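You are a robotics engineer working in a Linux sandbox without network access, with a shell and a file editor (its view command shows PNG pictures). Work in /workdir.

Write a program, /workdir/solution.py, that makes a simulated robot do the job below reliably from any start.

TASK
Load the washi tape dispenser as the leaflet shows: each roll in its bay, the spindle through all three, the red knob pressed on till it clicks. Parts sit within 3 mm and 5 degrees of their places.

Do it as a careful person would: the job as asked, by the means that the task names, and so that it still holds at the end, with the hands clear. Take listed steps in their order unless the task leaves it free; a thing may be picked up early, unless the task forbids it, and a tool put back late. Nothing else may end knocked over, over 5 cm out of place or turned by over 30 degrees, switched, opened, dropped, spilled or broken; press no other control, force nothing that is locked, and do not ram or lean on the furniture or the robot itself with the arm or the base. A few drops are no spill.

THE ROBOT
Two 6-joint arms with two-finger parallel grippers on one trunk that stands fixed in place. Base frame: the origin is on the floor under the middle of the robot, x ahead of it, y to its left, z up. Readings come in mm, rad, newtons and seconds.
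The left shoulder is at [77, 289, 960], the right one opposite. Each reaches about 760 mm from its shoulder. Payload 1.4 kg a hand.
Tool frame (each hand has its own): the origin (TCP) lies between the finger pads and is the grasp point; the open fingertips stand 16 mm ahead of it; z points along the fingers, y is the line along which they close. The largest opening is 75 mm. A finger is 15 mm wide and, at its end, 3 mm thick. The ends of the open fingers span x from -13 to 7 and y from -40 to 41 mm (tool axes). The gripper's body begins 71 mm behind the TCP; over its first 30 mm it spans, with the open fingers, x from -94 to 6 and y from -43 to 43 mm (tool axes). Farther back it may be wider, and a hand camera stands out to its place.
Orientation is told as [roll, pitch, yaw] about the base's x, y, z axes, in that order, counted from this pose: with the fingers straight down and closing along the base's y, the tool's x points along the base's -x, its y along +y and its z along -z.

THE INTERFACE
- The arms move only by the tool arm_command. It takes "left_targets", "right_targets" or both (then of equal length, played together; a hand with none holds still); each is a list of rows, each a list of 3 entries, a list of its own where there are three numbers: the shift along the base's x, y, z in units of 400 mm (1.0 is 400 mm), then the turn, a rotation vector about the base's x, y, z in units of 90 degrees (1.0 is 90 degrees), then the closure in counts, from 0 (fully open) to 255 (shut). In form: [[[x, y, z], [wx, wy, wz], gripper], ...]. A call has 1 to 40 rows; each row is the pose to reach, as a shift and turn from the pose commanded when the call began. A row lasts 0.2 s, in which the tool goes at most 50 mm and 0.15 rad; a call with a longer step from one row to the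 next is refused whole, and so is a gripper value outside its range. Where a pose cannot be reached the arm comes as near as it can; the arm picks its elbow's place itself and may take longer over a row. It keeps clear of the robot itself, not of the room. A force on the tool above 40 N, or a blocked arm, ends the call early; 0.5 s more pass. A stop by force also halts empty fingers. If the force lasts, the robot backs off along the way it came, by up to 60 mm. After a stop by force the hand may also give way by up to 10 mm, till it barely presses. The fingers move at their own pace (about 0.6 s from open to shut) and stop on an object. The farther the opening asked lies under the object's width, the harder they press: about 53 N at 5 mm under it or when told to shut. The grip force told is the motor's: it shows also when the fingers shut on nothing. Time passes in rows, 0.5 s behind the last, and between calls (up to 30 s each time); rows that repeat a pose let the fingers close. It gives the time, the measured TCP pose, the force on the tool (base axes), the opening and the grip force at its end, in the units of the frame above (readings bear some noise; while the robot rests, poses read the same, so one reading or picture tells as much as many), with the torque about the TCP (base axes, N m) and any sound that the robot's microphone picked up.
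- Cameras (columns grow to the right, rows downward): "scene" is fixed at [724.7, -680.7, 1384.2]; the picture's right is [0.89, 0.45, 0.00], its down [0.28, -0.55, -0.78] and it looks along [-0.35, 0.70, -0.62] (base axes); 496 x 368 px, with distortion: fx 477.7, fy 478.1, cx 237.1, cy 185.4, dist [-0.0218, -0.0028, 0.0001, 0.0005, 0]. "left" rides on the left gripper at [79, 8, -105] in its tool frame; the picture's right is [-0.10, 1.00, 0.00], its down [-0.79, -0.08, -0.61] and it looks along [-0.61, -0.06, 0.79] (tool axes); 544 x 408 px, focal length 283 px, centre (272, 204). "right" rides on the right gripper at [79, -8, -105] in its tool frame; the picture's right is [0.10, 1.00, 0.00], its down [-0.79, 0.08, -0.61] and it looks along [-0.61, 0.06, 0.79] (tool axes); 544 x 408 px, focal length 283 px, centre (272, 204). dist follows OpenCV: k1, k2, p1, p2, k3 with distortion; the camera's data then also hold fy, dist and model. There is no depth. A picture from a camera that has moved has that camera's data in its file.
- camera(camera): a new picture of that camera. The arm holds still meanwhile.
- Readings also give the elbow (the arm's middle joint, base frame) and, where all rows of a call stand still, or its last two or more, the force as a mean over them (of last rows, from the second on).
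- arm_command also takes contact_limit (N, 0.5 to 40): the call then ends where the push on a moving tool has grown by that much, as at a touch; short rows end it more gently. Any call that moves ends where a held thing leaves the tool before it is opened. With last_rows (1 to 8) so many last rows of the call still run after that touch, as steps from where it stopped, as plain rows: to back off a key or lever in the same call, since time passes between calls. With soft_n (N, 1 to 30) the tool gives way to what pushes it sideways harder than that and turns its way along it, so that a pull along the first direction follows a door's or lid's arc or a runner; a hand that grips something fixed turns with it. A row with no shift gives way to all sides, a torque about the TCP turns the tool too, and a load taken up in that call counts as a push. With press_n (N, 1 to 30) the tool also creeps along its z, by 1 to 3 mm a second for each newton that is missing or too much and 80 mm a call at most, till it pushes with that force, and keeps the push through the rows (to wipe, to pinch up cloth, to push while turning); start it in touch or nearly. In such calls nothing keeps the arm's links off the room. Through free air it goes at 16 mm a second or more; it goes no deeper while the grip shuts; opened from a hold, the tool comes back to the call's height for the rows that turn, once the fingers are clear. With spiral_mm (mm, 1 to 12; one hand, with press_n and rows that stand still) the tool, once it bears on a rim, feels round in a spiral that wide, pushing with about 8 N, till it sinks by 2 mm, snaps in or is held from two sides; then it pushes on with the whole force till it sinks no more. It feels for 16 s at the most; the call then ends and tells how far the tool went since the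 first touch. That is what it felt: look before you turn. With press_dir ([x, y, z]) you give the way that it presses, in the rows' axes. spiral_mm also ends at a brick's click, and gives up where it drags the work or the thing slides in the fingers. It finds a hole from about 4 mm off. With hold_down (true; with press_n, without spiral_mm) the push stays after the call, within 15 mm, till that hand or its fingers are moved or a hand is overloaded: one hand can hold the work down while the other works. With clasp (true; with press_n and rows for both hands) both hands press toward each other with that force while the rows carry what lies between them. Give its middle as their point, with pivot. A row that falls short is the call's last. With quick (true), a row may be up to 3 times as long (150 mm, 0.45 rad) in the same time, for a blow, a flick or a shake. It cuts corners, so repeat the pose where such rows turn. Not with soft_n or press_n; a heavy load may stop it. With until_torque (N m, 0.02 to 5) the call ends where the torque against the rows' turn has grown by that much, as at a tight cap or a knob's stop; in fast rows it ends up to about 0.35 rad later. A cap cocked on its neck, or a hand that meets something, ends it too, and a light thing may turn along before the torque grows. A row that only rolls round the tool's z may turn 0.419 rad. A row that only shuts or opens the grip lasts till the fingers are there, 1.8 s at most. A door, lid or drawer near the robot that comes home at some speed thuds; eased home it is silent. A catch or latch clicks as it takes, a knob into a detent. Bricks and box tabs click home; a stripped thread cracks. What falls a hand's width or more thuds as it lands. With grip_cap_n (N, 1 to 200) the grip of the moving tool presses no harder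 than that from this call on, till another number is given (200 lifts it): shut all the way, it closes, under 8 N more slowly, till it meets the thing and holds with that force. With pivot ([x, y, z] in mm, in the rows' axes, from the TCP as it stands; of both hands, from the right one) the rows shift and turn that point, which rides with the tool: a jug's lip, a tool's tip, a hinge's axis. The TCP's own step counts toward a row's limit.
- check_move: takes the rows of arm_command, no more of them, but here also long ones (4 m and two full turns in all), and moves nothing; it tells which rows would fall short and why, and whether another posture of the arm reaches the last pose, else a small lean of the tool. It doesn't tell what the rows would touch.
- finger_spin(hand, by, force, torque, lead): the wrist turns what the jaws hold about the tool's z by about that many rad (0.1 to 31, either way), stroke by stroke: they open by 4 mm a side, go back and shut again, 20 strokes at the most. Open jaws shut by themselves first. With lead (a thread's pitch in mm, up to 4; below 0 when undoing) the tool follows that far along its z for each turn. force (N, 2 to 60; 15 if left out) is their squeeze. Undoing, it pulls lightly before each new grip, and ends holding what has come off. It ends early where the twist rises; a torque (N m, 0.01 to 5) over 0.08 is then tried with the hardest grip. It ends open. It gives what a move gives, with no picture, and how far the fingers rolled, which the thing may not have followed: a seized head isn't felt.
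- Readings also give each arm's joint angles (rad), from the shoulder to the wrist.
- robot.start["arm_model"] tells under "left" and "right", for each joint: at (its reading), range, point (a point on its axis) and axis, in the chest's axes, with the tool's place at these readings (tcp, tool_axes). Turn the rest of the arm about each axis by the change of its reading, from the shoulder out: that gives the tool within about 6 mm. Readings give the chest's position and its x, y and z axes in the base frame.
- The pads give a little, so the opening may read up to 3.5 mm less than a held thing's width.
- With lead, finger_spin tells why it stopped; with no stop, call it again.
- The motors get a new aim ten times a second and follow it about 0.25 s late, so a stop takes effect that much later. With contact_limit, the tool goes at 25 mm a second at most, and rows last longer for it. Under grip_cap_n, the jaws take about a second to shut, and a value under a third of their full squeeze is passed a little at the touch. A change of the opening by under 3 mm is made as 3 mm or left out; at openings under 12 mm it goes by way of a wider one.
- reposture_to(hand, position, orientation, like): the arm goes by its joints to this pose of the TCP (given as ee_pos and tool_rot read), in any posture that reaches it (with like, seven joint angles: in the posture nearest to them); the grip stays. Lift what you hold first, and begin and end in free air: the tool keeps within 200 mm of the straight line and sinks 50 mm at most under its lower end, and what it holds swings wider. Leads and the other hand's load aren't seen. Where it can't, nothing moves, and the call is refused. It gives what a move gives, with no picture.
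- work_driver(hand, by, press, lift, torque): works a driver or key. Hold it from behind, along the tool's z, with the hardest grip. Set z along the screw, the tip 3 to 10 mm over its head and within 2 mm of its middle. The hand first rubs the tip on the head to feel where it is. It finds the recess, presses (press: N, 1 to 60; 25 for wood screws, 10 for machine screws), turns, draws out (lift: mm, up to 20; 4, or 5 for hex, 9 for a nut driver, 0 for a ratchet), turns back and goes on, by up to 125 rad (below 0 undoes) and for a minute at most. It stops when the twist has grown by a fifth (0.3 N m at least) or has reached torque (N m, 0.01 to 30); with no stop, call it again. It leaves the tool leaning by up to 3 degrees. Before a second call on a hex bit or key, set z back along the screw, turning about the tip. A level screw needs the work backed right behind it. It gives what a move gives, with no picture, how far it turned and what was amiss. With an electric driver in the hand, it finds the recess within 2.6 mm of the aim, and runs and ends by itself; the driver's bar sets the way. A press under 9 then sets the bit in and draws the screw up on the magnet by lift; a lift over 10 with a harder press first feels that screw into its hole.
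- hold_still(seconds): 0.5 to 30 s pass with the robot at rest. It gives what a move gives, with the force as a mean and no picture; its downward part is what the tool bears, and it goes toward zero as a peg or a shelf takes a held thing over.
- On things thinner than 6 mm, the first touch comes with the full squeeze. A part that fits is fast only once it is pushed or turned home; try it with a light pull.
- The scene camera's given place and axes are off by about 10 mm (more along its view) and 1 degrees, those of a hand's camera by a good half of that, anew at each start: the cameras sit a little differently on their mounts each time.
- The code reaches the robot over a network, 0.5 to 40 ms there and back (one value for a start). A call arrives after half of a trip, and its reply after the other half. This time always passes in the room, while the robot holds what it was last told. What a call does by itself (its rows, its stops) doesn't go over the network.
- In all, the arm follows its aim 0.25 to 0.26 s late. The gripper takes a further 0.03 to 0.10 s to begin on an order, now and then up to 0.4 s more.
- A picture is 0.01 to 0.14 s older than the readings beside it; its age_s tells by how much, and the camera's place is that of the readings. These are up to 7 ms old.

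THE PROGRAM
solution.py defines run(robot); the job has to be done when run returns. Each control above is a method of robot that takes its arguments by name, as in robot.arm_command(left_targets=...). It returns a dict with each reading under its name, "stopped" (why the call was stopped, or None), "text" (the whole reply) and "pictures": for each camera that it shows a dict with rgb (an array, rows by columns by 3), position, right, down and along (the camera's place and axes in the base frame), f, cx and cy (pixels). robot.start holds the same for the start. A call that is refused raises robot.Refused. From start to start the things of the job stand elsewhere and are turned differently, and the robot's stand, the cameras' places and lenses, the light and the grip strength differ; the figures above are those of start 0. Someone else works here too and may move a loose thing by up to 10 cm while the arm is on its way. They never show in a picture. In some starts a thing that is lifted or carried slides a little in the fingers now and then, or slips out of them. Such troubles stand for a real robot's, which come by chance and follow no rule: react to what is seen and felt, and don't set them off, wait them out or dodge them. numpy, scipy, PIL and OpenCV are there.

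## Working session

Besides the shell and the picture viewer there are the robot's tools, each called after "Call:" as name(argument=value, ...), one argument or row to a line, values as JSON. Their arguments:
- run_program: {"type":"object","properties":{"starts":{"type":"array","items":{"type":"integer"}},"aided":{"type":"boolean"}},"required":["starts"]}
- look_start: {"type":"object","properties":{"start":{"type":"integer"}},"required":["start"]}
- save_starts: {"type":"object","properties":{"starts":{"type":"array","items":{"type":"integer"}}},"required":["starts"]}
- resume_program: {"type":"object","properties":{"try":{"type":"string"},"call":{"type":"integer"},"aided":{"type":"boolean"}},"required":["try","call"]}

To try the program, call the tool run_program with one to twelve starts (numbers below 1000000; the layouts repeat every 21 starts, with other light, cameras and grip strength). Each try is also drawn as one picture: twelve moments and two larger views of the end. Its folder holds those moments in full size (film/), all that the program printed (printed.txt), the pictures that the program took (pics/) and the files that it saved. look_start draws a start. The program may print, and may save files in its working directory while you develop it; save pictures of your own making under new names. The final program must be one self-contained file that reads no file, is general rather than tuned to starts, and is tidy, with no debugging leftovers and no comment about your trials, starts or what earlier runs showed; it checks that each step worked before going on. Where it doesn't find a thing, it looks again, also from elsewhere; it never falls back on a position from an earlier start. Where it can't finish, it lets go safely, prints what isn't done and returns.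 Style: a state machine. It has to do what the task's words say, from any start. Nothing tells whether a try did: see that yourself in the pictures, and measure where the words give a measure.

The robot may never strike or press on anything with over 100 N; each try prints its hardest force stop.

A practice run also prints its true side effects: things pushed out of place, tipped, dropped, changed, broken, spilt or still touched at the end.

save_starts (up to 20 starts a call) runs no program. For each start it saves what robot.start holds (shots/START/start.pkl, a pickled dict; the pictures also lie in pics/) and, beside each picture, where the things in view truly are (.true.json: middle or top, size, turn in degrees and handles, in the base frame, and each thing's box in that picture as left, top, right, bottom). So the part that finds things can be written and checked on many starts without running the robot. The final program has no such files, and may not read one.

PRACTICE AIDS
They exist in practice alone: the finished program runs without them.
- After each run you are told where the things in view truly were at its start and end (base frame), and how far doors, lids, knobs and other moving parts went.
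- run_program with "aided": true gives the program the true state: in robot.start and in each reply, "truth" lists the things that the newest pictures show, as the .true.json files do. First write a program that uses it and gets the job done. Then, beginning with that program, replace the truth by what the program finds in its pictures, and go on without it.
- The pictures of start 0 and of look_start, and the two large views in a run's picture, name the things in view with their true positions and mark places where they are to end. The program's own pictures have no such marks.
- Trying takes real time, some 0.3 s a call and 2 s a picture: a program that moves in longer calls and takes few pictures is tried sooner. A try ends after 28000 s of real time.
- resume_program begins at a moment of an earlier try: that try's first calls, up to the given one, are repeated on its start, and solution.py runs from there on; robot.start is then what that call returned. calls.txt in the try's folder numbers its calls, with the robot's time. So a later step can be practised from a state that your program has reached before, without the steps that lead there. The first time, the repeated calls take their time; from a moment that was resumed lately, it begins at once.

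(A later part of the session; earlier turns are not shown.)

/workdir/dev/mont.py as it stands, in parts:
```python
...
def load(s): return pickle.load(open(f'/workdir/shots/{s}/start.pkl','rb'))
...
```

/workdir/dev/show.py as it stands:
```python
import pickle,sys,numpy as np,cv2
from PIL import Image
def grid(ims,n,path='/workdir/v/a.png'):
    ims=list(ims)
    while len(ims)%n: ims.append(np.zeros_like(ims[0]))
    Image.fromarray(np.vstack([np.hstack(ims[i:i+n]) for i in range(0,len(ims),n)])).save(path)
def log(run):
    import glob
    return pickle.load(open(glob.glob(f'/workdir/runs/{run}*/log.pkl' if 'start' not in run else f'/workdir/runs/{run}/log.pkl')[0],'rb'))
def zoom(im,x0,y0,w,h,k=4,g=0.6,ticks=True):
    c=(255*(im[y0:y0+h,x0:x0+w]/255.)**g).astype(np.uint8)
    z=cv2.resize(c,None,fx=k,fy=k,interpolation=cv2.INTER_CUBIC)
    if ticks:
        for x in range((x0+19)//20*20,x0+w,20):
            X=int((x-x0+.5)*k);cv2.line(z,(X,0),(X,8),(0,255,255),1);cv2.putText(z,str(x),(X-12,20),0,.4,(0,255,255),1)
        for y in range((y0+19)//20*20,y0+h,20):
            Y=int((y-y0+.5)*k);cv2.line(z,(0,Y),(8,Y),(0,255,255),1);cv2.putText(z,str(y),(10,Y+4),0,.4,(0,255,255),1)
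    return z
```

Call:
run_program(
  starts=[0,1,2,3,4,5,6,7,8,9,10,11],
  aided=true,
)

```text
start 0: the program ran to its end; ended at 9 s after 12 calls; force stops 0; side effects: none; picture: runs/007_start0/film.png
truly, at the start (base frame, mm): dispenser stand middle [545.0, -85.0, 772.0], turned -52.0 degrees; teal washi roll middle [451.0, 3.0, 750.0], turned -26.0 degrees; pink washi roll middle [401.0, 122.0, 748.0], turned 96.0 degrees; yellow washi roll middle [342.0, -7.0, 753.0], turned 59.0 degrees; spindle middle [544.0, -234.0, 764.0], turned -43.0 degrees; red end knob middle [421.0, -163.0, 749.0], turned 37.0 degrees; spindle rest middle [549.0, -238.0, 752.0], turned -43.0 degrees; dispenser leaflet middle [652.0, 58.0, 880.0], turned -45.0 degrees; red-wheeled roller middle [700.0, -361.0, 767.0], turned 105.0 degrees
truly, at the end (base frame, mm): dispenser stand middle [545.0, -85.0, 772.0], turned -52.0 degrees; teal washi roll middle [451.0, 3.0, 750.0], turned -26.0 degrees; pink washi roll middle [401.0, 122.0, 748.0], turned 96.0 degrees; yellow washi roll middle [342.0, -7.0, 753.0], turned 59.0 degrees; spindle middle [544.0, -234.0, 764.0], turned -43.0 degrees; red end knob middle [421.0, -163.0, 749.0], turned 37.0 degrees; spindle rest middle [549.0, -238.0, 752.0], turned -43.0 degrees; dispenser leaflet middle [652.0, 58.0, 880.0], turned -45.0 degrees

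start 1: the program ran to its end; ended at 10 s after 12 calls; force stops 0; side effects: none; picture: runs/007_start1/film.png
truly, at the start (base frame, mm): dispenser stand middle [508.0, -29.0, 772.0], turned -38.0 degrees; teal washi roll middle [352.0, 34.0, 750.0], turned -59.0 degrees; pink washi roll middle [379.0, 129.0, 748.0], turned 174.0 degrees; yellow washi roll middle [381.0, -64.0, 753.0], turned -102.0 degrees; spindle middle [464.0, -190.0, 764.0], turned -52.0 degrees; red end knob middle [607.0, -107.0, 749.0], turned -175.0 degrees; dispenser leaflet middle [637.0, 71.0, 880.0], turned -43.0 degrees; spindle rest middle [468.0, -194.0, 752.0], turned -52.0 degrees
truly, at the end (base frame, mm): dispenser stand middle [508.0, -29.0, 772.0], turned -38.0 degrees; teal washi roll middle [352.0, 34.0, 750.0], turned -59.0 degrees; pink washi roll middle [379.0, 129.0, 748.0], turned 174.0 degrees; yellow washi roll middle [381.0, -64.0, 753.0], turned -102.0 degrees; spindle middle [464.0, -190.0, 764.0], turned -52.0 degrees; red end knob middle [607.0, -107.0, 749.0], turned -175.0 degrees; spindle rest middle [468.0, -194.0, 752.0], turned -52.0 degrees; dispenser leaflet middle [637.0, 71.0, 880.0], turned -43.0 degrees

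start 2: the program ran to its end; ended at 9 s after 12 calls; force stops 0; side effects: none; picture: runs/007_start2/film.png
truly, at the start (base frame, mm): dispenser stand middle [510.0, 124.0, 772.0], turned -51.0 degrees; teal washi roll middle [275.0, 114.0, 750.0], turned 42.0 degrees; pink washi roll middle [432.0, 57.0, 748.0], turned 37.0 degrees; yellow washi roll middle [363.0, 145.0, 753.0], turned -105.0 degrees; spindle middle [532.0, -48.0, 764.0], turned -47.0 degrees; red end knob middle [644.0, 26.0, 749.0], turned 21.0 degrees; spindle rest middle [536.0, -52.0, 752.0], turned -47.0 degrees; dispenser leaflet middle [617.0, 235.0, 880.0], turned -45.0 degrees; red-wheeled roller middle [665.0, -185.0, 767.0], turned 105.0 degrees; roller rest middle [680.0, -154.0, 754.0], turned -45.0 degrees; plain fluted roller middle [703.0, -132.0, 767.0], turned 87.0 degrees
truly, at the end (base frame, mm): dispenser stand middle [510.0, 124.0, 772.0], turned -51.0 degrees; teal washi roll middle [275.0, 114.0, 750.0], turned 42.0 degrees; pink washi roll middle [432.0, 57.0, 748.0], turned 37.0 degrees; yellow washi roll middle [363.0, 145.0, 753.0], turned -105.0 degrees; spindle middle [532.0, -48.0, 764.0], turned -47.0 degrees; red end knob middle [644.0, 26.0, 749.0], turned 21.0 degrees; dispenser leaflet middle [617.0, 235.0, 880.0], turned -45.0 degrees; spindle rest middle [536.0, -52.0, 752.0], turned -47.0 degrees; red-wheeled roller middle [665.0, -185.0, 767.0], turned 105.0 degrees; roller rest middle [680.0, -154.0, 754.0], turned -45.0 degrees

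start 3: the program ran to its end; ended at 9 s after 12 calls; force stops 0; side effects: none; picture: runs/007_start3/film.png
truly, at the start (base frame, mm): dispenser stand middle [587.0, 23.0, 772.0], turned -61.0 degrees; teal washi roll middle [354.0, 124.0, 750.0], turned -56.0 degrees; pink washi roll middle [433.0, 219.0, 748.0], turned -170.0 degrees; yellow washi roll middle [374.0, 30.0, 753.0], turned -135.0 degrees; spindle middle [517.0, -75.0, 764.0], turned -56.0 degrees; red end knob middle [448.0, 3.0, 749.0], turned -129.0 degrees; dispenser leaflet middle [652.0, 200.0, 880.0], turned -45.0 degrees; spindle rest middle [521.0, -80.0, 752.0], turned -56.0 degrees
truly, at the end (base frame, mm): dispenser stand middle [587.0, 23.0, 772.0], turned -61.0 degrees; teal washi roll middle [354.0, 124.0, 750.0], turned -56.0 degrees; pink washi roll middle [433.0, 219.0, 748.0], turned -170.0 degrees; yellow washi roll middle [374.0, 30.0, 753.0], turned -135.0 degrees; spindle middle [517.0, -75.0, 764.0], turned -56.0 degrees; red end knob middle [448.0, 3.0, 749.0], turned -129.0 degrees; spindle rest middle [521.0, -80.0, 752.0], turned -56.0 degrees; dispenser leaflet middle [652.0, 200.0, 880.0], turned -45.0 degrees

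start 4: the program ran to its end; ended at 9 s after 12 calls; force stops 0; side effects: none; picture: runs/007_start4/film.png
truly, at the start (base frame, mm): dispenser stand middle [557.0, -25.0, 772.0], turned -58.0 degrees; teal washi roll middle [346.0, 5.0, 750.0], turned 155.0 degrees; pink washi roll middle [302.0, 69.0, 748.0], turned 50.0 degrees; yellow washi roll middle [466.0, 107.0, 753.0], turned -58.0 degrees; spindle middle [532.0, -171.0, 764.0], turned -49.0 degrees; red end knob middle [452.0, -65.0, 749.0], turned -117.0 degrees; spindle rest middle [536.0, -176.0, 752.0], turned -49.0 degrees; dispenser leaflet middle [659.0, 119.0, 880.0], turned -45.0 degrees; red-wheeled roller middle [701.0, -291.0, 767.0], turned 105.0 degrees; roller rest middle [716.0, -260.0, 754.0], turned -45.0 degrees; plain fluted roller middle [738.0, -238.0, 767.0], turned 87.0 degrees
truly, at the end (base frame, mm): dispenser stand middle [557.0, -25.0, 772.0], turned -58.0 degrees; teal washi roll middle [346.0, 5.0, 750.0], turned 155.0 degrees; pink washi roll middle [302.0, 69.0, 748.0], turned 50.0 degrees; yellow washi roll middle [466.0, 107.0, 753.0], turned -58.0 degrees; spindle middle [532.0, -171.0, 764.0], turned -49.0 degrees; red end knob middle [452.0, -65.0, 749.0], turned -117.0 degrees; spindle rest middle [536.0, -176.0, 752.0], turned -49.0 degrees; dispenser leaflet middle [659.0, 119.0, 880.0], turned -45.0 degrees

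start 5: the program ran to its end; ended at 9 s after 12 calls; force stops 0; side effects: none; picture: runs/007_start5/film.png
truly, at the start (base frame, mm): dispenser stand middle [561.0, -11.0, 772.0], turned 140.0 degrees; teal washi roll middle [423.0, 81.0, 750.0], turned -91.0 degrees; pink washi roll middle [303.0, 52.0, 748.0], turned 150.0 degrees; yellow washi roll middle [378.0, 16.0, 753.0], turned 126.0 degrees; spindle middle [540.0, -171.0, 764.0], turned -59.0 degrees; red end knob middle [461.0, -99.0, 749.0], turned 152.0 degrees; spindle rest middle [543.0, -176.0, 752.0], turned -59.0 degrees; dispenser leaflet middle [652.0, 129.0, 880.0], turned -45.0 degrees
truly, at the end (base frame, mm): dispenser stand middle [561.0, -11.0, 772.0], turned 140.0 degrees; teal washi roll middle [423.0, 81.0, 750.0], turned -91.0 degrees; pink washi roll middle [303.0, 52.0, 748.0], turned 150.0 degrees; yellow washi roll middle [378.0, 16.0, 753.0], turned 126.0 degrees; spindle middle [540.0, -171.0, 764.0], turned -59.0 degrees; red end knob middle [461.0, -99.0, 749.0], turned 152.0 degrees; spindle rest middle [543.0, -176.0, 752.0], turned -59.0 degrees; dispenser leaflet middle [652.0, 129.0, 880.0], turned -45.0 degrees

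start 6: the program ran to its end; ended at 9 s after 12 calls; force stops 0; side effects: none; picture: runs/007_start6/film.png
truly, at the start (base frame, mm): dispenser stand middle [571.0, -173.0, 772.0], turned -19.0 degrees; teal washi roll middle [490.0, -43.0, 750.0], turned -15.0 degrees; pink washi roll middle [408.0, 6.0, 748.0], turned -126.0 degrees; yellow washi roll middle [388.0, -149.0, 753.0], turned 53.0 degrees; spindle middle [528.0, -306.0, 764.0], turned -40.0 degrees; red end knob middle [314.0, -76.0, 749.0], turned -144.0 degrees; spindle rest middle [533.0, -310.0, 752.0], turned -40.0 degrees; dispenser leaflet middle [652.0, -12.0, 880.0], turned -45.0 degrees
truly, at the end (base frame, mm): dispenser stand middle [571.0, -173.0, 772.0], turned -19.0 degrees; teal washi roll middle [490.0, -43.0, 750.0], turned -15.0 degrees; pink washi roll middle [408.0, 6.0, 748.0], turned -126.0 degrees; yellow washi roll middle [388.0, -149.0, 753.0], turned 53.0 degrees; spindle middle [528.0, -306.0, 764.0], turned -40.0 degrees; red end knob middle [314.0, -76.0, 749.0], turned -144.0 degrees; spindle rest middle [533.0, -310.0, 752.0], turned -40.0 degrees; dispenser leaflet middle [652.0, -12.0, 880.0], turned -45.0 degrees

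start 7: the program ran to its end; ended at 9 s after 12 calls; force stops 0; side effects: none; picture: runs/007_start7/film.png
truly, at the start (base frame, mm): dispenser stand middle [589.0, 91.0, 772.0], turned 146.0 degrees; teal washi roll middle [513.0, 188.0, 750.0], turned 46.0 degrees; pink washi roll middle [457.0, 263.0, 748.0], turned -12.0 degrees; yellow washi roll middle [388.0, 139.0, 753.0], turned -23.0 degrees; spindle middle [494.0, 43.0, 764.0], turned -40.0 degrees; red end knob middle [475.0, -19.0, 749.0], turned 15.0 degrees; spindle rest middle [499.0, 39.0, 752.0], turned -40.0 degrees; dispenser leaflet middle [667.0, 262.0, 880.0], turned -45.0 degrees
truly, at the end (base frame, mm): dispenser stand middle [589.0, 91.0, 772.0], turned 146.0 degrees; teal washi roll middle [513.0, 188.0, 750.0], turned 46.0 degrees; pink washi roll middle [457.0, 263.0, 748.0], turned -12.0 degrees; yellow washi roll middle [388.0, 139.0, 753.0], turned -23.0 degrees; spindle middle [494.0, 43.0, 764.0], turned -40.0 degrees; red end knob middle [475.0, -19.0, 749.0], turned 15.0 degrees; spindle rest middle [499.0, 39.0, 752.0], turned -40.0 degrees; dispenser leaflet middle [667.0, 262.0, 880.0], turned -45.0 degrees

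start 8: the program ran to its end; ended at 9 s after 12 calls; force stops 0; side effects: none; picture: runs/007_start8/film.png
truly, at the start (base frame, mm): dispenser stand middle [510.0, 46.0, 772.0], turned -55.0 degrees; teal washi roll middle [434.0, 163.0, 750.0], turned 47.0 degrees; pink washi roll middle [605.0, -83.0, 748.0], turned 3.0 degrees; yellow washi roll middle [317.0, 46.0, 753.0], turned 117.0 degrees; spindle middle [501.0, -140.0, 764.0], turned -54.0 degrees; red end knob middle [394.0, 26.0, 749.0], turned -73.0 degrees; spindle rest middle [505.0, -145.0, 752.0], turned -54.0 degrees; dispenser leaflet middle [652.0, 129.0, 880.0], turned -45.0 degrees
truly, at the end (base frame, mm): dispenser stand middle [510.0, 46.0, 772.0], turned -55.0 degrees; teal washi roll middle [434.0, 163.0, 750.0], turned 47.0 degrees; pink washi roll middle [605.0, -83.0, 748.0], turned 3.0 degrees; yellow washi roll middle [317.0, 46.0, 753.0], turned 117.0 degrees; spindle middle [501.0, -140.0, 764.0], turned -54.0 degrees; red end knob middle [394.0, 26.0, 749.0], turned -73.0 degrees; spindle rest middle [505.0, -145.0, 752.0], turned -54.0 degrees; dispenser leaflet middle [652.0, 129.0, 880.0], turned -45.0 degrees

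start 9: the program ran to its end; ended at 9 s after 12 calls; force stops 0; side effects: none; picture: runs/007_start9/film.png
truly, at the start (base frame, mm): dispenser stand middle [547.0, -28.0, 772.0], turned -91.0 degrees; teal washi roll middle [436.0, -11.0, 750.0], turned 14.0 degrees; pink washi roll middle [503.0, 162.0, 748.0], turned -18.0 degrees; yellow washi roll middle [416.0, 134.0, 753.0], turned 61.0 degrees; spindle middle [487.0, -186.0, 764.0], turned -103.0 degrees; red end knob middle [504.0, 241.0, 749.0], turned -169.0 degrees; spindle rest middle [486.0, -192.0, 752.0], turned -103.0 degrees; red-wheeled roller middle [440.0, -351.0, 767.0], turned 60.0 degrees; roller rest middle [472.0, -340.0, 754.0], turned -90.0 degrees; plain fluted roller middle [504.0, -340.0, 767.0], turned 42.0 degrees; dispenser leaflet middle [708.0, -37.0, 880.0], turned -90.0 degrees
truly, at the end (base frame, mm): dispenser stand middle [547.0, -28.0, 772.0], turned -91.0 degrees; teal washi roll middle [436.0, -11.0, 750.0], turned 14.0 degrees; pink washi roll middle [503.0, 162.0, 748.0], turned -18.0 degrees; yellow washi roll middle [416.0, 134.0, 753.0], turned 61.0 degrees; spindle middle [487.0, -186.0, 764.0], turned -103.0 degrees; red end knob middle [504.0, 241.0, 749.0], turned -169.0 degrees; spindle rest middle [486.0, -192.0, 752.0], turned -103.0 degrees; red-wheeled roller middle [440.0, -351.0, 767.0], turned 60.0 degrees; plain fluted roller middle [504.0, -340.0, 767.0], turned 42.0 degrees; roller rest middle [472.0, -340.0, 754.0], turned -90.0 degrees; dispenser leaflet middle [708.0, -37.0, 880.0], turned -90.0 degrees

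start 10: the program ran to its end; ended at 9 s after 12 calls; force stops 0; side effects: none; picture: runs/007_start10/film.png
truly, at the start (base frame, mm): dispenser stand middle [580.0, -94.0, 772.0], turned -3.0 degrees; teal washi roll middle [541.0, 181.0, 750.0], turned 115.0 degrees; pink washi roll middle [450.0, 139.0, 748.0], turned 71.0 degrees; yellow washi roll middle [602.0, 85.0, 753.0], turned 165.0 degrees; spindle middle [459.0, 24.0, 764.0], turned -110.0 degrees; red end knob middle [534.0, 248.0, 749.0], turned 24.0 degrees; red-wheeled roller middle [490.0, -301.0, 767.0], turned 60.0 degrees; spindle rest middle [457.0, 18.0, 752.0], turned -110.0 degrees; roller rest middle [522.0, -290.0, 754.0], turned -90.0 degrees; plain fluted roller middle [554.0, -290.0, 767.0], turned 42.0 degrees; bearing block middle [467.0, -460.0, 752.0], turned -90.0 degrees
truly, at the end (base frame, mm): dispenser stand middle [580.0, -94.0, 772.0], turned -3.0 degrees; teal washi roll middle [541.0, 181.0, 750.0], turned 115.0 degrees; pink washi roll middle [450.0, 139.0, 748.0], turned 71.0 degrees; yellow washi roll middle [602.0, 85.0, 753.0], turned 165.0 degrees; spindle middle [459.0, 24.0, 764.0], turned -110.0 degrees; red end knob middle [534.0, 248.0, 749.0], turned 24.0 degrees; spindle rest middle [457.0, 18.0, 752.0], turned -110.0 degrees; red-wheeled roller middle [490.0, -301.0, 767.0], turned 60.0 degrees; roller rest middle [522.0, -290.0, 754.0], turned -90.0 degrees; plain fluted roller middle [554.0, -290.0, 767.0], turned 42.0 degrees

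start 11: the program ran to its end; ended at 9 s after 12 calls; force stops 0; side effects: none; picture: runs/007_start11/film.png
truly, at the start (base frame, mm): dispenser stand middle [579.0, -40.0, 772.0], turned -34.0 degrees; teal washi roll middle [360.0, 65.0, 750.0], turned 101.0 degrees; pink washi roll middle [454.0, 144.0, 748.0], turned 141.0 degrees; yellow washi roll middle [485.0, 73.0, 753.0], turned 117.0 degrees; spindle middle [477.0, -96.0, 764.0], turned -32.0 degrees; red end knob middle [326.0, 126.0, 749.0], turned -33.0 degrees; spindle rest middle [482.0, -99.0, 752.0], turned -32.0 degrees; dispenser leaflet middle [637.0, 147.0, 880.0], turned -45.0 degrees
truly, at the end (base frame, mm): dispenser stand middle [579.0, -40.0, 772.0], turned -34.0 degrees; teal washi roll middle [360.0, 65.0, 750.0], turned 101.0 degrees; pink washi roll middle [454.0, 144.0, 748.0], turned 141.0 degrees; yellow washi roll middle [485.0, 73.0, 753.0], turned 117.0 degrees; spindle middle [477.0, -96.0, 764.0], turned -32.0 degrees; red end knob middle [326.0, 126.0, 749.0], turned -33.0 degrees; spindle rest middle [482.0, -99.0, 752.0], turned -32.0 degrees; dispenser leaflet middle [637.0, 147.0, 880.0], turned -45.0 degrees
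```

Call:
run_program(
  starts=[33,34,35,36,37,38,39,40,41],
  aided=true,
)

```text
start 33: the program ran to its end; ended at 9 s after 12 calls; force stops 0; side effects: none; picture: runs/008_start33/film.png
truly, at the start (base frame, mm): dispenser stand middle [551.0, -64.0, 772.0], turned -41.0 degrees; teal washi roll middle [432.0, 33.0, 750.0], turned -152.0 degrees; pink washi roll middle [348.0, 3.0, 748.0], turned -148.0 degrees; yellow washi roll middle [417.0, -94.0, 753.0], turned -63.0 degrees; spindle middle [519.0, -220.0, 764.0], turned -59.0 degrees; red end knob middle [695.0, -166.0, 749.0], turned -80.0 degrees; spindle rest middle [522.0, -225.0, 752.0], turned -59.0 degrees; dispenser leaflet middle [652.0, 58.0, 880.0], turned -45.0 degrees; red-wheeled roller middle [700.0, -361.0, 767.0], turned 105.0 degrees
truly, at the end (base frame, mm): dispenser stand middle [551.0, -64.0, 772.0], turned -41.0 degrees; teal washi roll middle [432.0, 33.0, 750.0], turned -152.0 degrees; pink washi roll middle [348.0, 3.0, 748.0], turned -148.0 degrees; yellow washi roll middle [417.0, -94.0, 753.0], turned -63.0 degrees; spindle middle [519.0, -220.0, 764.0], turned -59.0 degrees; red end knob middle [695.0, -166.0, 749.0], turned -80.0 degrees; spindle rest middle [522.0, -225.0, 752.0], turned -59.0 degrees; dispenser leaflet middle [652.0, 58.0, 880.0], turned -45.0 degrees

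start 34: the program ran to its end; ended at 9 s after 12 calls; force stops 0; side effects: none; picture: runs/008_start34/film.png
truly, at the start (base frame, mm): dispenser stand middle [547.0, 68.0, 772.0], turned 41.0 degrees; teal washi roll middle [429.0, 178.0, 750.0], turned -144.0 degrees; pink washi roll middle [276.0, 226.0, 748.0], turned 136.0 degrees; yellow washi roll middle [330.0, 75.0, 753.0], turned -165.0 degrees; spindle middle [452.0, -5.0, 764.0], turned -41.0 degrees; red end knob middle [339.0, 251.0, 749.0], turned 152.0 degrees; spindle rest middle [456.0, -9.0, 752.0], turned -41.0 degrees; dispenser leaflet middle [617.0, 235.0, 880.0], turned -45.0 degrees
truly, at the end (base frame, mm): dispenser stand middle [547.0, 68.0, 772.0], turned 41.0 degrees; teal washi roll middle [429.0, 178.0, 750.0], turned -144.0 degrees; pink washi roll middle [276.0, 226.0, 748.0], turned 136.0 degrees; yellow washi roll middle [330.0, 75.0, 753.0], turned -165.0 degrees; spindle middle [452.0, -5.0, 764.0], turned -41.0 degrees; red end knob middle [339.0, 251.0, 749.0], turned 152.0 degrees; spindle rest middle [456.0, -9.0, 752.0], turned -41.0 degrees; dispenser leaflet middle [617.0, 235.0, 880.0], turned -45.0 degrees; red-wheeled roller middle [665.0, -185.0, 767.0], turned 105.0 degrees

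start 35: the program ran to its end; ended at 10 s after 12 calls; force stops 0; side effects: none; picture: runs/008_start35/film.png
truly, at the start (base frame, mm): dispenser stand middle [539.0, 63.0, 772.0], turned -171.0 degrees; teal washi roll middle [542.0, 164.0, 750.0], turned 1.0 degrees; pink washi roll middle [560.0, 234.0, 748.0], turned 108.0 degrees; yellow washi roll middle [596.0, -43.0, 753.0], turned 19.0 degrees; spindle middle [533.0, -133.0, 764.0], turned -87.0 degrees; red end knob middle [475.0, -46.0, 749.0], turned 129.0 degrees; bearing block middle [467.0, -460.0, 752.0], turned -90.0 degrees; bearing block middle [467.0, -520.0, 752.0], turned -90.0 degrees; red-wheeled roller middle [490.0, -301.0, 767.0], turned 60.0 degrees; roller rest middle [522.0, -290.0, 754.0], turned -90.0 degrees; feed plate middle [497.0, -650.0, 750.0], turned -90.0 degrees; plain fluted roller middle [554.0, -290.0, 767.0], turned 42.0 degrees; top bar middle [592.0, -660.0, 746.0], turned -90.0 degrees
truly, at the end (base frame, mm): dispenser stand middle [539.0, 63.0, 772.0], turned -171.0 degrees; teal washi roll middle [542.0, 164.0, 750.0], turned 1.0 degrees; pink washi roll middle [560.0, 234.0, 748.0], turned 108.0 degrees; yellow washi roll middle [596.0, -43.0, 753.0], turned 19.0 degrees; spindle middle [533.0, -133.0, 764.0], turned -87.0 degrees; red end knob middle [475.0, -46.0, 749.0], turned 129.0 degrees; red-wheeled roller middle [490.0, -301.0, 767.0], turned 60.0 degrees; spindle rest middle [533.0, -140.0, 752.0], turned -87.0 degrees; roller rest middle [522.0, -290.0, 754.0], turned -90.0 degrees; plain fluted roller middle [554.0, -290.0, 767.0], turned 42.0 degrees; bearing block middle [467.0, -460.0, 752.0], turned -90.0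 degrees

start 36: the program ran to its end; ended at 9 s after 12 calls; force stops 0; side effects: none; picture: runs/008_start36/film.png
truly, at the start (base frame, mm): dispenser stand middle [535.0, 62.0, 772.0], turned 134.0 degrees; teal washi roll middle [409.0, 194.0, 750.0], turned -11.0 degrees; pink washi roll middle [274.0, 212.0, 748.0], turned 89.0 degrees; yellow washi roll middle [334.0, 157.0, 753.0], turned 56.0 degrees; spindle middle [457.0, -14.0, 764.0], turned -57.0 degrees; red end knob middle [375.0, 77.0, 749.0], turned 159.0 degrees; spindle rest middle [461.0, -19.0, 752.0], turned -57.0 degrees; dispenser leaflet middle [649.0, 167.0, 880.0], turned -47.0 degrees; red-wheeled roller middle [665.0, -185.0, 767.0], turned 105.0 degrees; roller rest middle [680.0, -154.0, 754.0], turned -45.0 degrees; plain fluted roller middle [703.0, -132.0, 767.0], turned 87.0 degrees
truly, at the end (base frame, mm): dispenser stand middle [535.0, 62.0, 772.0], turned 134.0 degrees; teal washi roll middle [409.0, 194.0, 750.0], turned -11.0 degrees; pink washi roll middle [274.0, 212.0, 748.0], turned 89.0 degrees; yellow washi roll middle [334.0, 157.0, 753.0], turned 56.0 degrees; spindle middle [457.0, -14.0, 764.0], turned -57.0 degrees; red end knob middle [375.0, 77.0, 749.0], turned 159.0 degrees; spindle rest middle [461.0, -19.0, 752.0], turned -57.0 degrees; dispenser leaflet middle [649.0, 167.0, 880.0], turned -47.0 degrees; red-wheeled roller middle [665.0, -185.0, 767.0], turned 105.0 degrees

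start 37: the program ran to its end; ended at 9 s after 12 calls; force stops 0; side effects: none; picture: runs/008_start37/film.png
truly, at the start (base frame, mm): dispenser stand middle [508.0, 17.0, 772.0], turned -53.0 degrees; teal washi roll middle [445.0, 131.0, 750.0], turned -125.0 degrees; pink washi roll middle [386.0, 177.0, 748.0], turned -131.0 degrees; yellow washi roll middle [280.0, 9.0, 753.0], turned 57.0 degrees; spindle middle [574.0, -175.0, 764.0], turned -47.0 degrees; red end knob middle [629.0, -130.0, 749.0], turned 56.0 degrees; dispenser leaflet middle [625.0, 139.0, 880.0], turned -47.0 degrees; spindle rest middle [578.0, -180.0, 752.0], turned -47.0 degrees
truly, at the end (base frame, mm): dispenser stand middle [508.0, 17.0, 772.0], turned -53.0 degrees; teal washi roll middle [445.0, 131.0, 750.0], turned -125.0 degrees; pink washi roll middle [386.0, 177.0, 748.0], turned -131.0 degrees; yellow washi roll middle [280.0, 9.0, 753.0], turned 57.0 degrees; spindle middle [574.0, -175.0, 764.0], turned -47.0 degrees; red end knob middle [629.0, -130.0, 749.0], turned 56.0 degrees; dispenser leaflet middle [625.0, 139.0, 880.0], turned -47.0 degrees; spindle rest middle [578.0, -180.0, 752.0], turned -47.0 degrees

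start 38: the program ran to its end; ended at 10 s after 12 calls; force stops 0; side effects: none; picture: runs/008_start38/film.png
truly, at the start (base frame, mm): dispenser stand middle [567.0, -43.0, 772.0], turned -87.0 degrees; teal washi roll middle [566.0, -228.0, 750.0], turned 133.0 degrees; pink washi roll middle [566.0, 125.0, 748.0], turned 86.0 degrees; yellow washi roll middle [460.0, 42.0, 753.0], turned -44.0 degrees; spindle middle [451.0, -77.0, 764.0], turned -76.0 degrees; red end knob middle [469.0, 116.0, 749.0], turned -176.0 degrees; red-wheeled roller middle [490.0, -401.0, 767.0], turned 60.0 degrees; bearing block middle [467.0, -560.0, 752.0], turned -90.0 degrees; bearing block middle [467.0, -620.0, 752.0], turned -90.0 degrees; roller rest middle [522.0, -390.0, 754.0], turned -90.0 degrees; plain fluted roller middle [554.0, -390.0, 767.0], turned 42.0 degrees
truly, at the end (base frame, mm): dispenser stand middle [567.0, -43.0, 772.0], turned -87.0 degrees; teal washi roll middle [566.0, -228.0, 750.0], turned 133.0 degrees; pink washi roll middle [566.0, 125.0, 748.0], turned 86.0 degrees; yellow washi roll middle [460.0, 42.0, 753.0], turned -44.0 degrees; spindle middle [451.0, -77.0, 764.0], turned -76.0 degrees; red end knob middle [469.0, 116.0, 749.0], turned -176.0 degrees; spindle rest middle [453.0, -83.0, 752.0], turned -76.0 degrees; red-wheeled roller middle [490.0, -401.0, 767.0], turned 60.0 degrees; roller rest middle [522.0, -390.0, 754.0], turned -90.0 degrees; plain fluted roller middle [554.0, -390.0, 767.0], turned 42.0 degrees; dispenser leaflet middle [737.0, -85.0, 880.0], turned -90.0 degrees

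start 39: the program ran to its end; ended at 9 s after 12 calls; force stops 0; side effects: none; picture: runs/008_start39/film.png
truly, at the start (base frame, mm): dispenser stand middle [554.0, -10.0, 772.0], turned -44.0 degrees; teal washi roll middle [384.0, 41.0, 750.0], turned -157.0 degrees; pink washi roll middle [403.0, 155.0, 748.0], turned -46.0 degrees; yellow washi roll middle [431.0, -56.0, 753.0], turned 168.0 degrees; spindle middle [535.0, -142.0, 764.0], turned -66.0 degrees; red end knob middle [356.0, 112.0, 749.0], turned -22.0 degrees; spindle rest middle [538.0, -148.0, 752.0], turned -66.0 degrees; dispenser leaflet middle [652.0, 129.0, 880.0], turned -45.0 degrees
truly, at the end (base frame, mm): dispenser stand middle [554.0, -10.0, 772.0], turned -44.0 degrees; teal washi roll middle [384.0, 41.0, 750.0], turned -157.0 degrees; pink washi roll middle [403.0, 155.0, 748.0], turned -46.0 degrees; yellow washi roll middle [431.0, -56.0, 753.0], turned 168.0 degrees; spindle middle [535.0, -142.0, 764.0], turned -66.0 degrees; red end knob middle [356.0, 112.0, 749.0], turned -22.0 degrees; spindle rest middle [538.0, -148.0, 752.0], turned -66.0 degrees; dispenser leaflet middle [652.0, 129.0, 880.0], turned -45.0 degrees

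start 40: the program ran to its end; ended at 9 s after 12 calls; force stops 0; side effects: none; picture: runs/008_start40/film.png
truly, at the start (base frame, mm): dispenser stand middle [572.0, 46.0, 772.0], turned -49.0 degrees; teal washi roll middle [414.0, 177.0, 750.0], turned 179.0 degrees; pink washi roll middle [337.0, 96.0, 748.0], turned -144.0 degrees; yellow washi roll middle [419.0, 47.0, 753.0], turned 70.0 degrees; spindle middle [490.0, -83.0, 764.0], turned -41.0 degrees; red end knob middle [497.0, 149.0, 749.0], turned 178.0 degrees; spindle rest middle [494.0, -87.0, 752.0], turned -41.0 degrees; dispenser leaflet middle [677.0, 159.0, 880.0], turned -46.0 degrees
truly, at the end (base frame, mm): dispenser stand middle [572.0, 46.0, 772.0], turned -49.0 degrees; teal washi roll middle [414.0, 177.0, 750.0], turned 179.0 degrees; pink washi roll middle [337.0, 96.0, 748.0], turned -144.0 degrees; yellow washi roll middle [419.0, 47.0, 753.0], turned 70.0 degrees; spindle middle [490.0, -83.0, 764.0], turned -41.0 degrees; red end knob middle [497.0, 149.0, 749.0], turned 178.0 degrees; spindle rest middle [494.0, -87.0, 752.0], turned -41.0 degrees; dispenser leaflet middle [677.0, 159.0, 880.0], turned -46.0 degrees

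start 41: the program ran to its end; ended at 9 s after 12 calls; force stops 0; side effects: none; picture: runs/008_start41/film.png
truly, at the start (base frame, mm): dispenser stand middle [553.0, 0.0, 772.0], turned -43.0 degrees; teal washi roll middle [435.0, 80.0, 750.0], turned -53.0 degrees; pink washi roll middle [366.0, 159.0, 748.0], turned 11.0 degrees; yellow washi roll middle [404.0, -17.0, 753.0], turned -66.0 degrees; spindle middle [517.0, -154.0, 764.0], turned -36.0 degrees; red end knob middle [579.0, -121.0, 749.0], turned 0.0 degrees; spindle rest middle [522.0, -158.0, 752.0], turned -36.0 degrees; dispenser leaflet middle [689.0, 95.0, 880.0], turned -44.0 degrees
truly, at the end (base frame, mm): dispenser stand middle [553.0, 0.0, 772.0], turned -43.0 degrees; teal washi roll middle [435.0, 80.0, 750.0], turned -53.0 degrees; pink washi roll middle [366.0, 159.0, 748.0], turned 11.0 degrees; yellow washi roll middle [404.0, -17.0, 753.0], turned -66.0 degrees; spindle middle [517.0, -154.0, 764.0], turned -36.0 degrees; red end knob middle [579.0, -121.0, 749.0], turned 0.0 degrees; spindle rest middle [522.0, -158.0, 752.0], turned -36.0 degrees; dispenser leaflet middle [689.0, 95.0, 880.0], turned -44.0 degrees
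```

```bash
cd /workdir/dev; cat >> show.py <<'E'
def rec(run):
    out=[]
    with open(f'/workdir/runs/{run}/rec.pkl','rb') as f:
        while True:
            try: out.append(pickle.load(f))
            except EOFError: return out
def pics(run):
    return [(k['camera'],r['pictures'][k['camera']]) for n,k,r in rec(run) if n=='camera']
E
python3 -c "
from show import *
ims=[]
for r in ['007_start2','007_start10','008_start35']:
    P=pics(r);ims+=[cv2.resize(p['rgb'][::-1,::-1],None,fx=.62,fy=.62,interpolation=cv2.INTER_AREA) for c,p in P]
grid(ims,6)"
```

```text
(no output)
```

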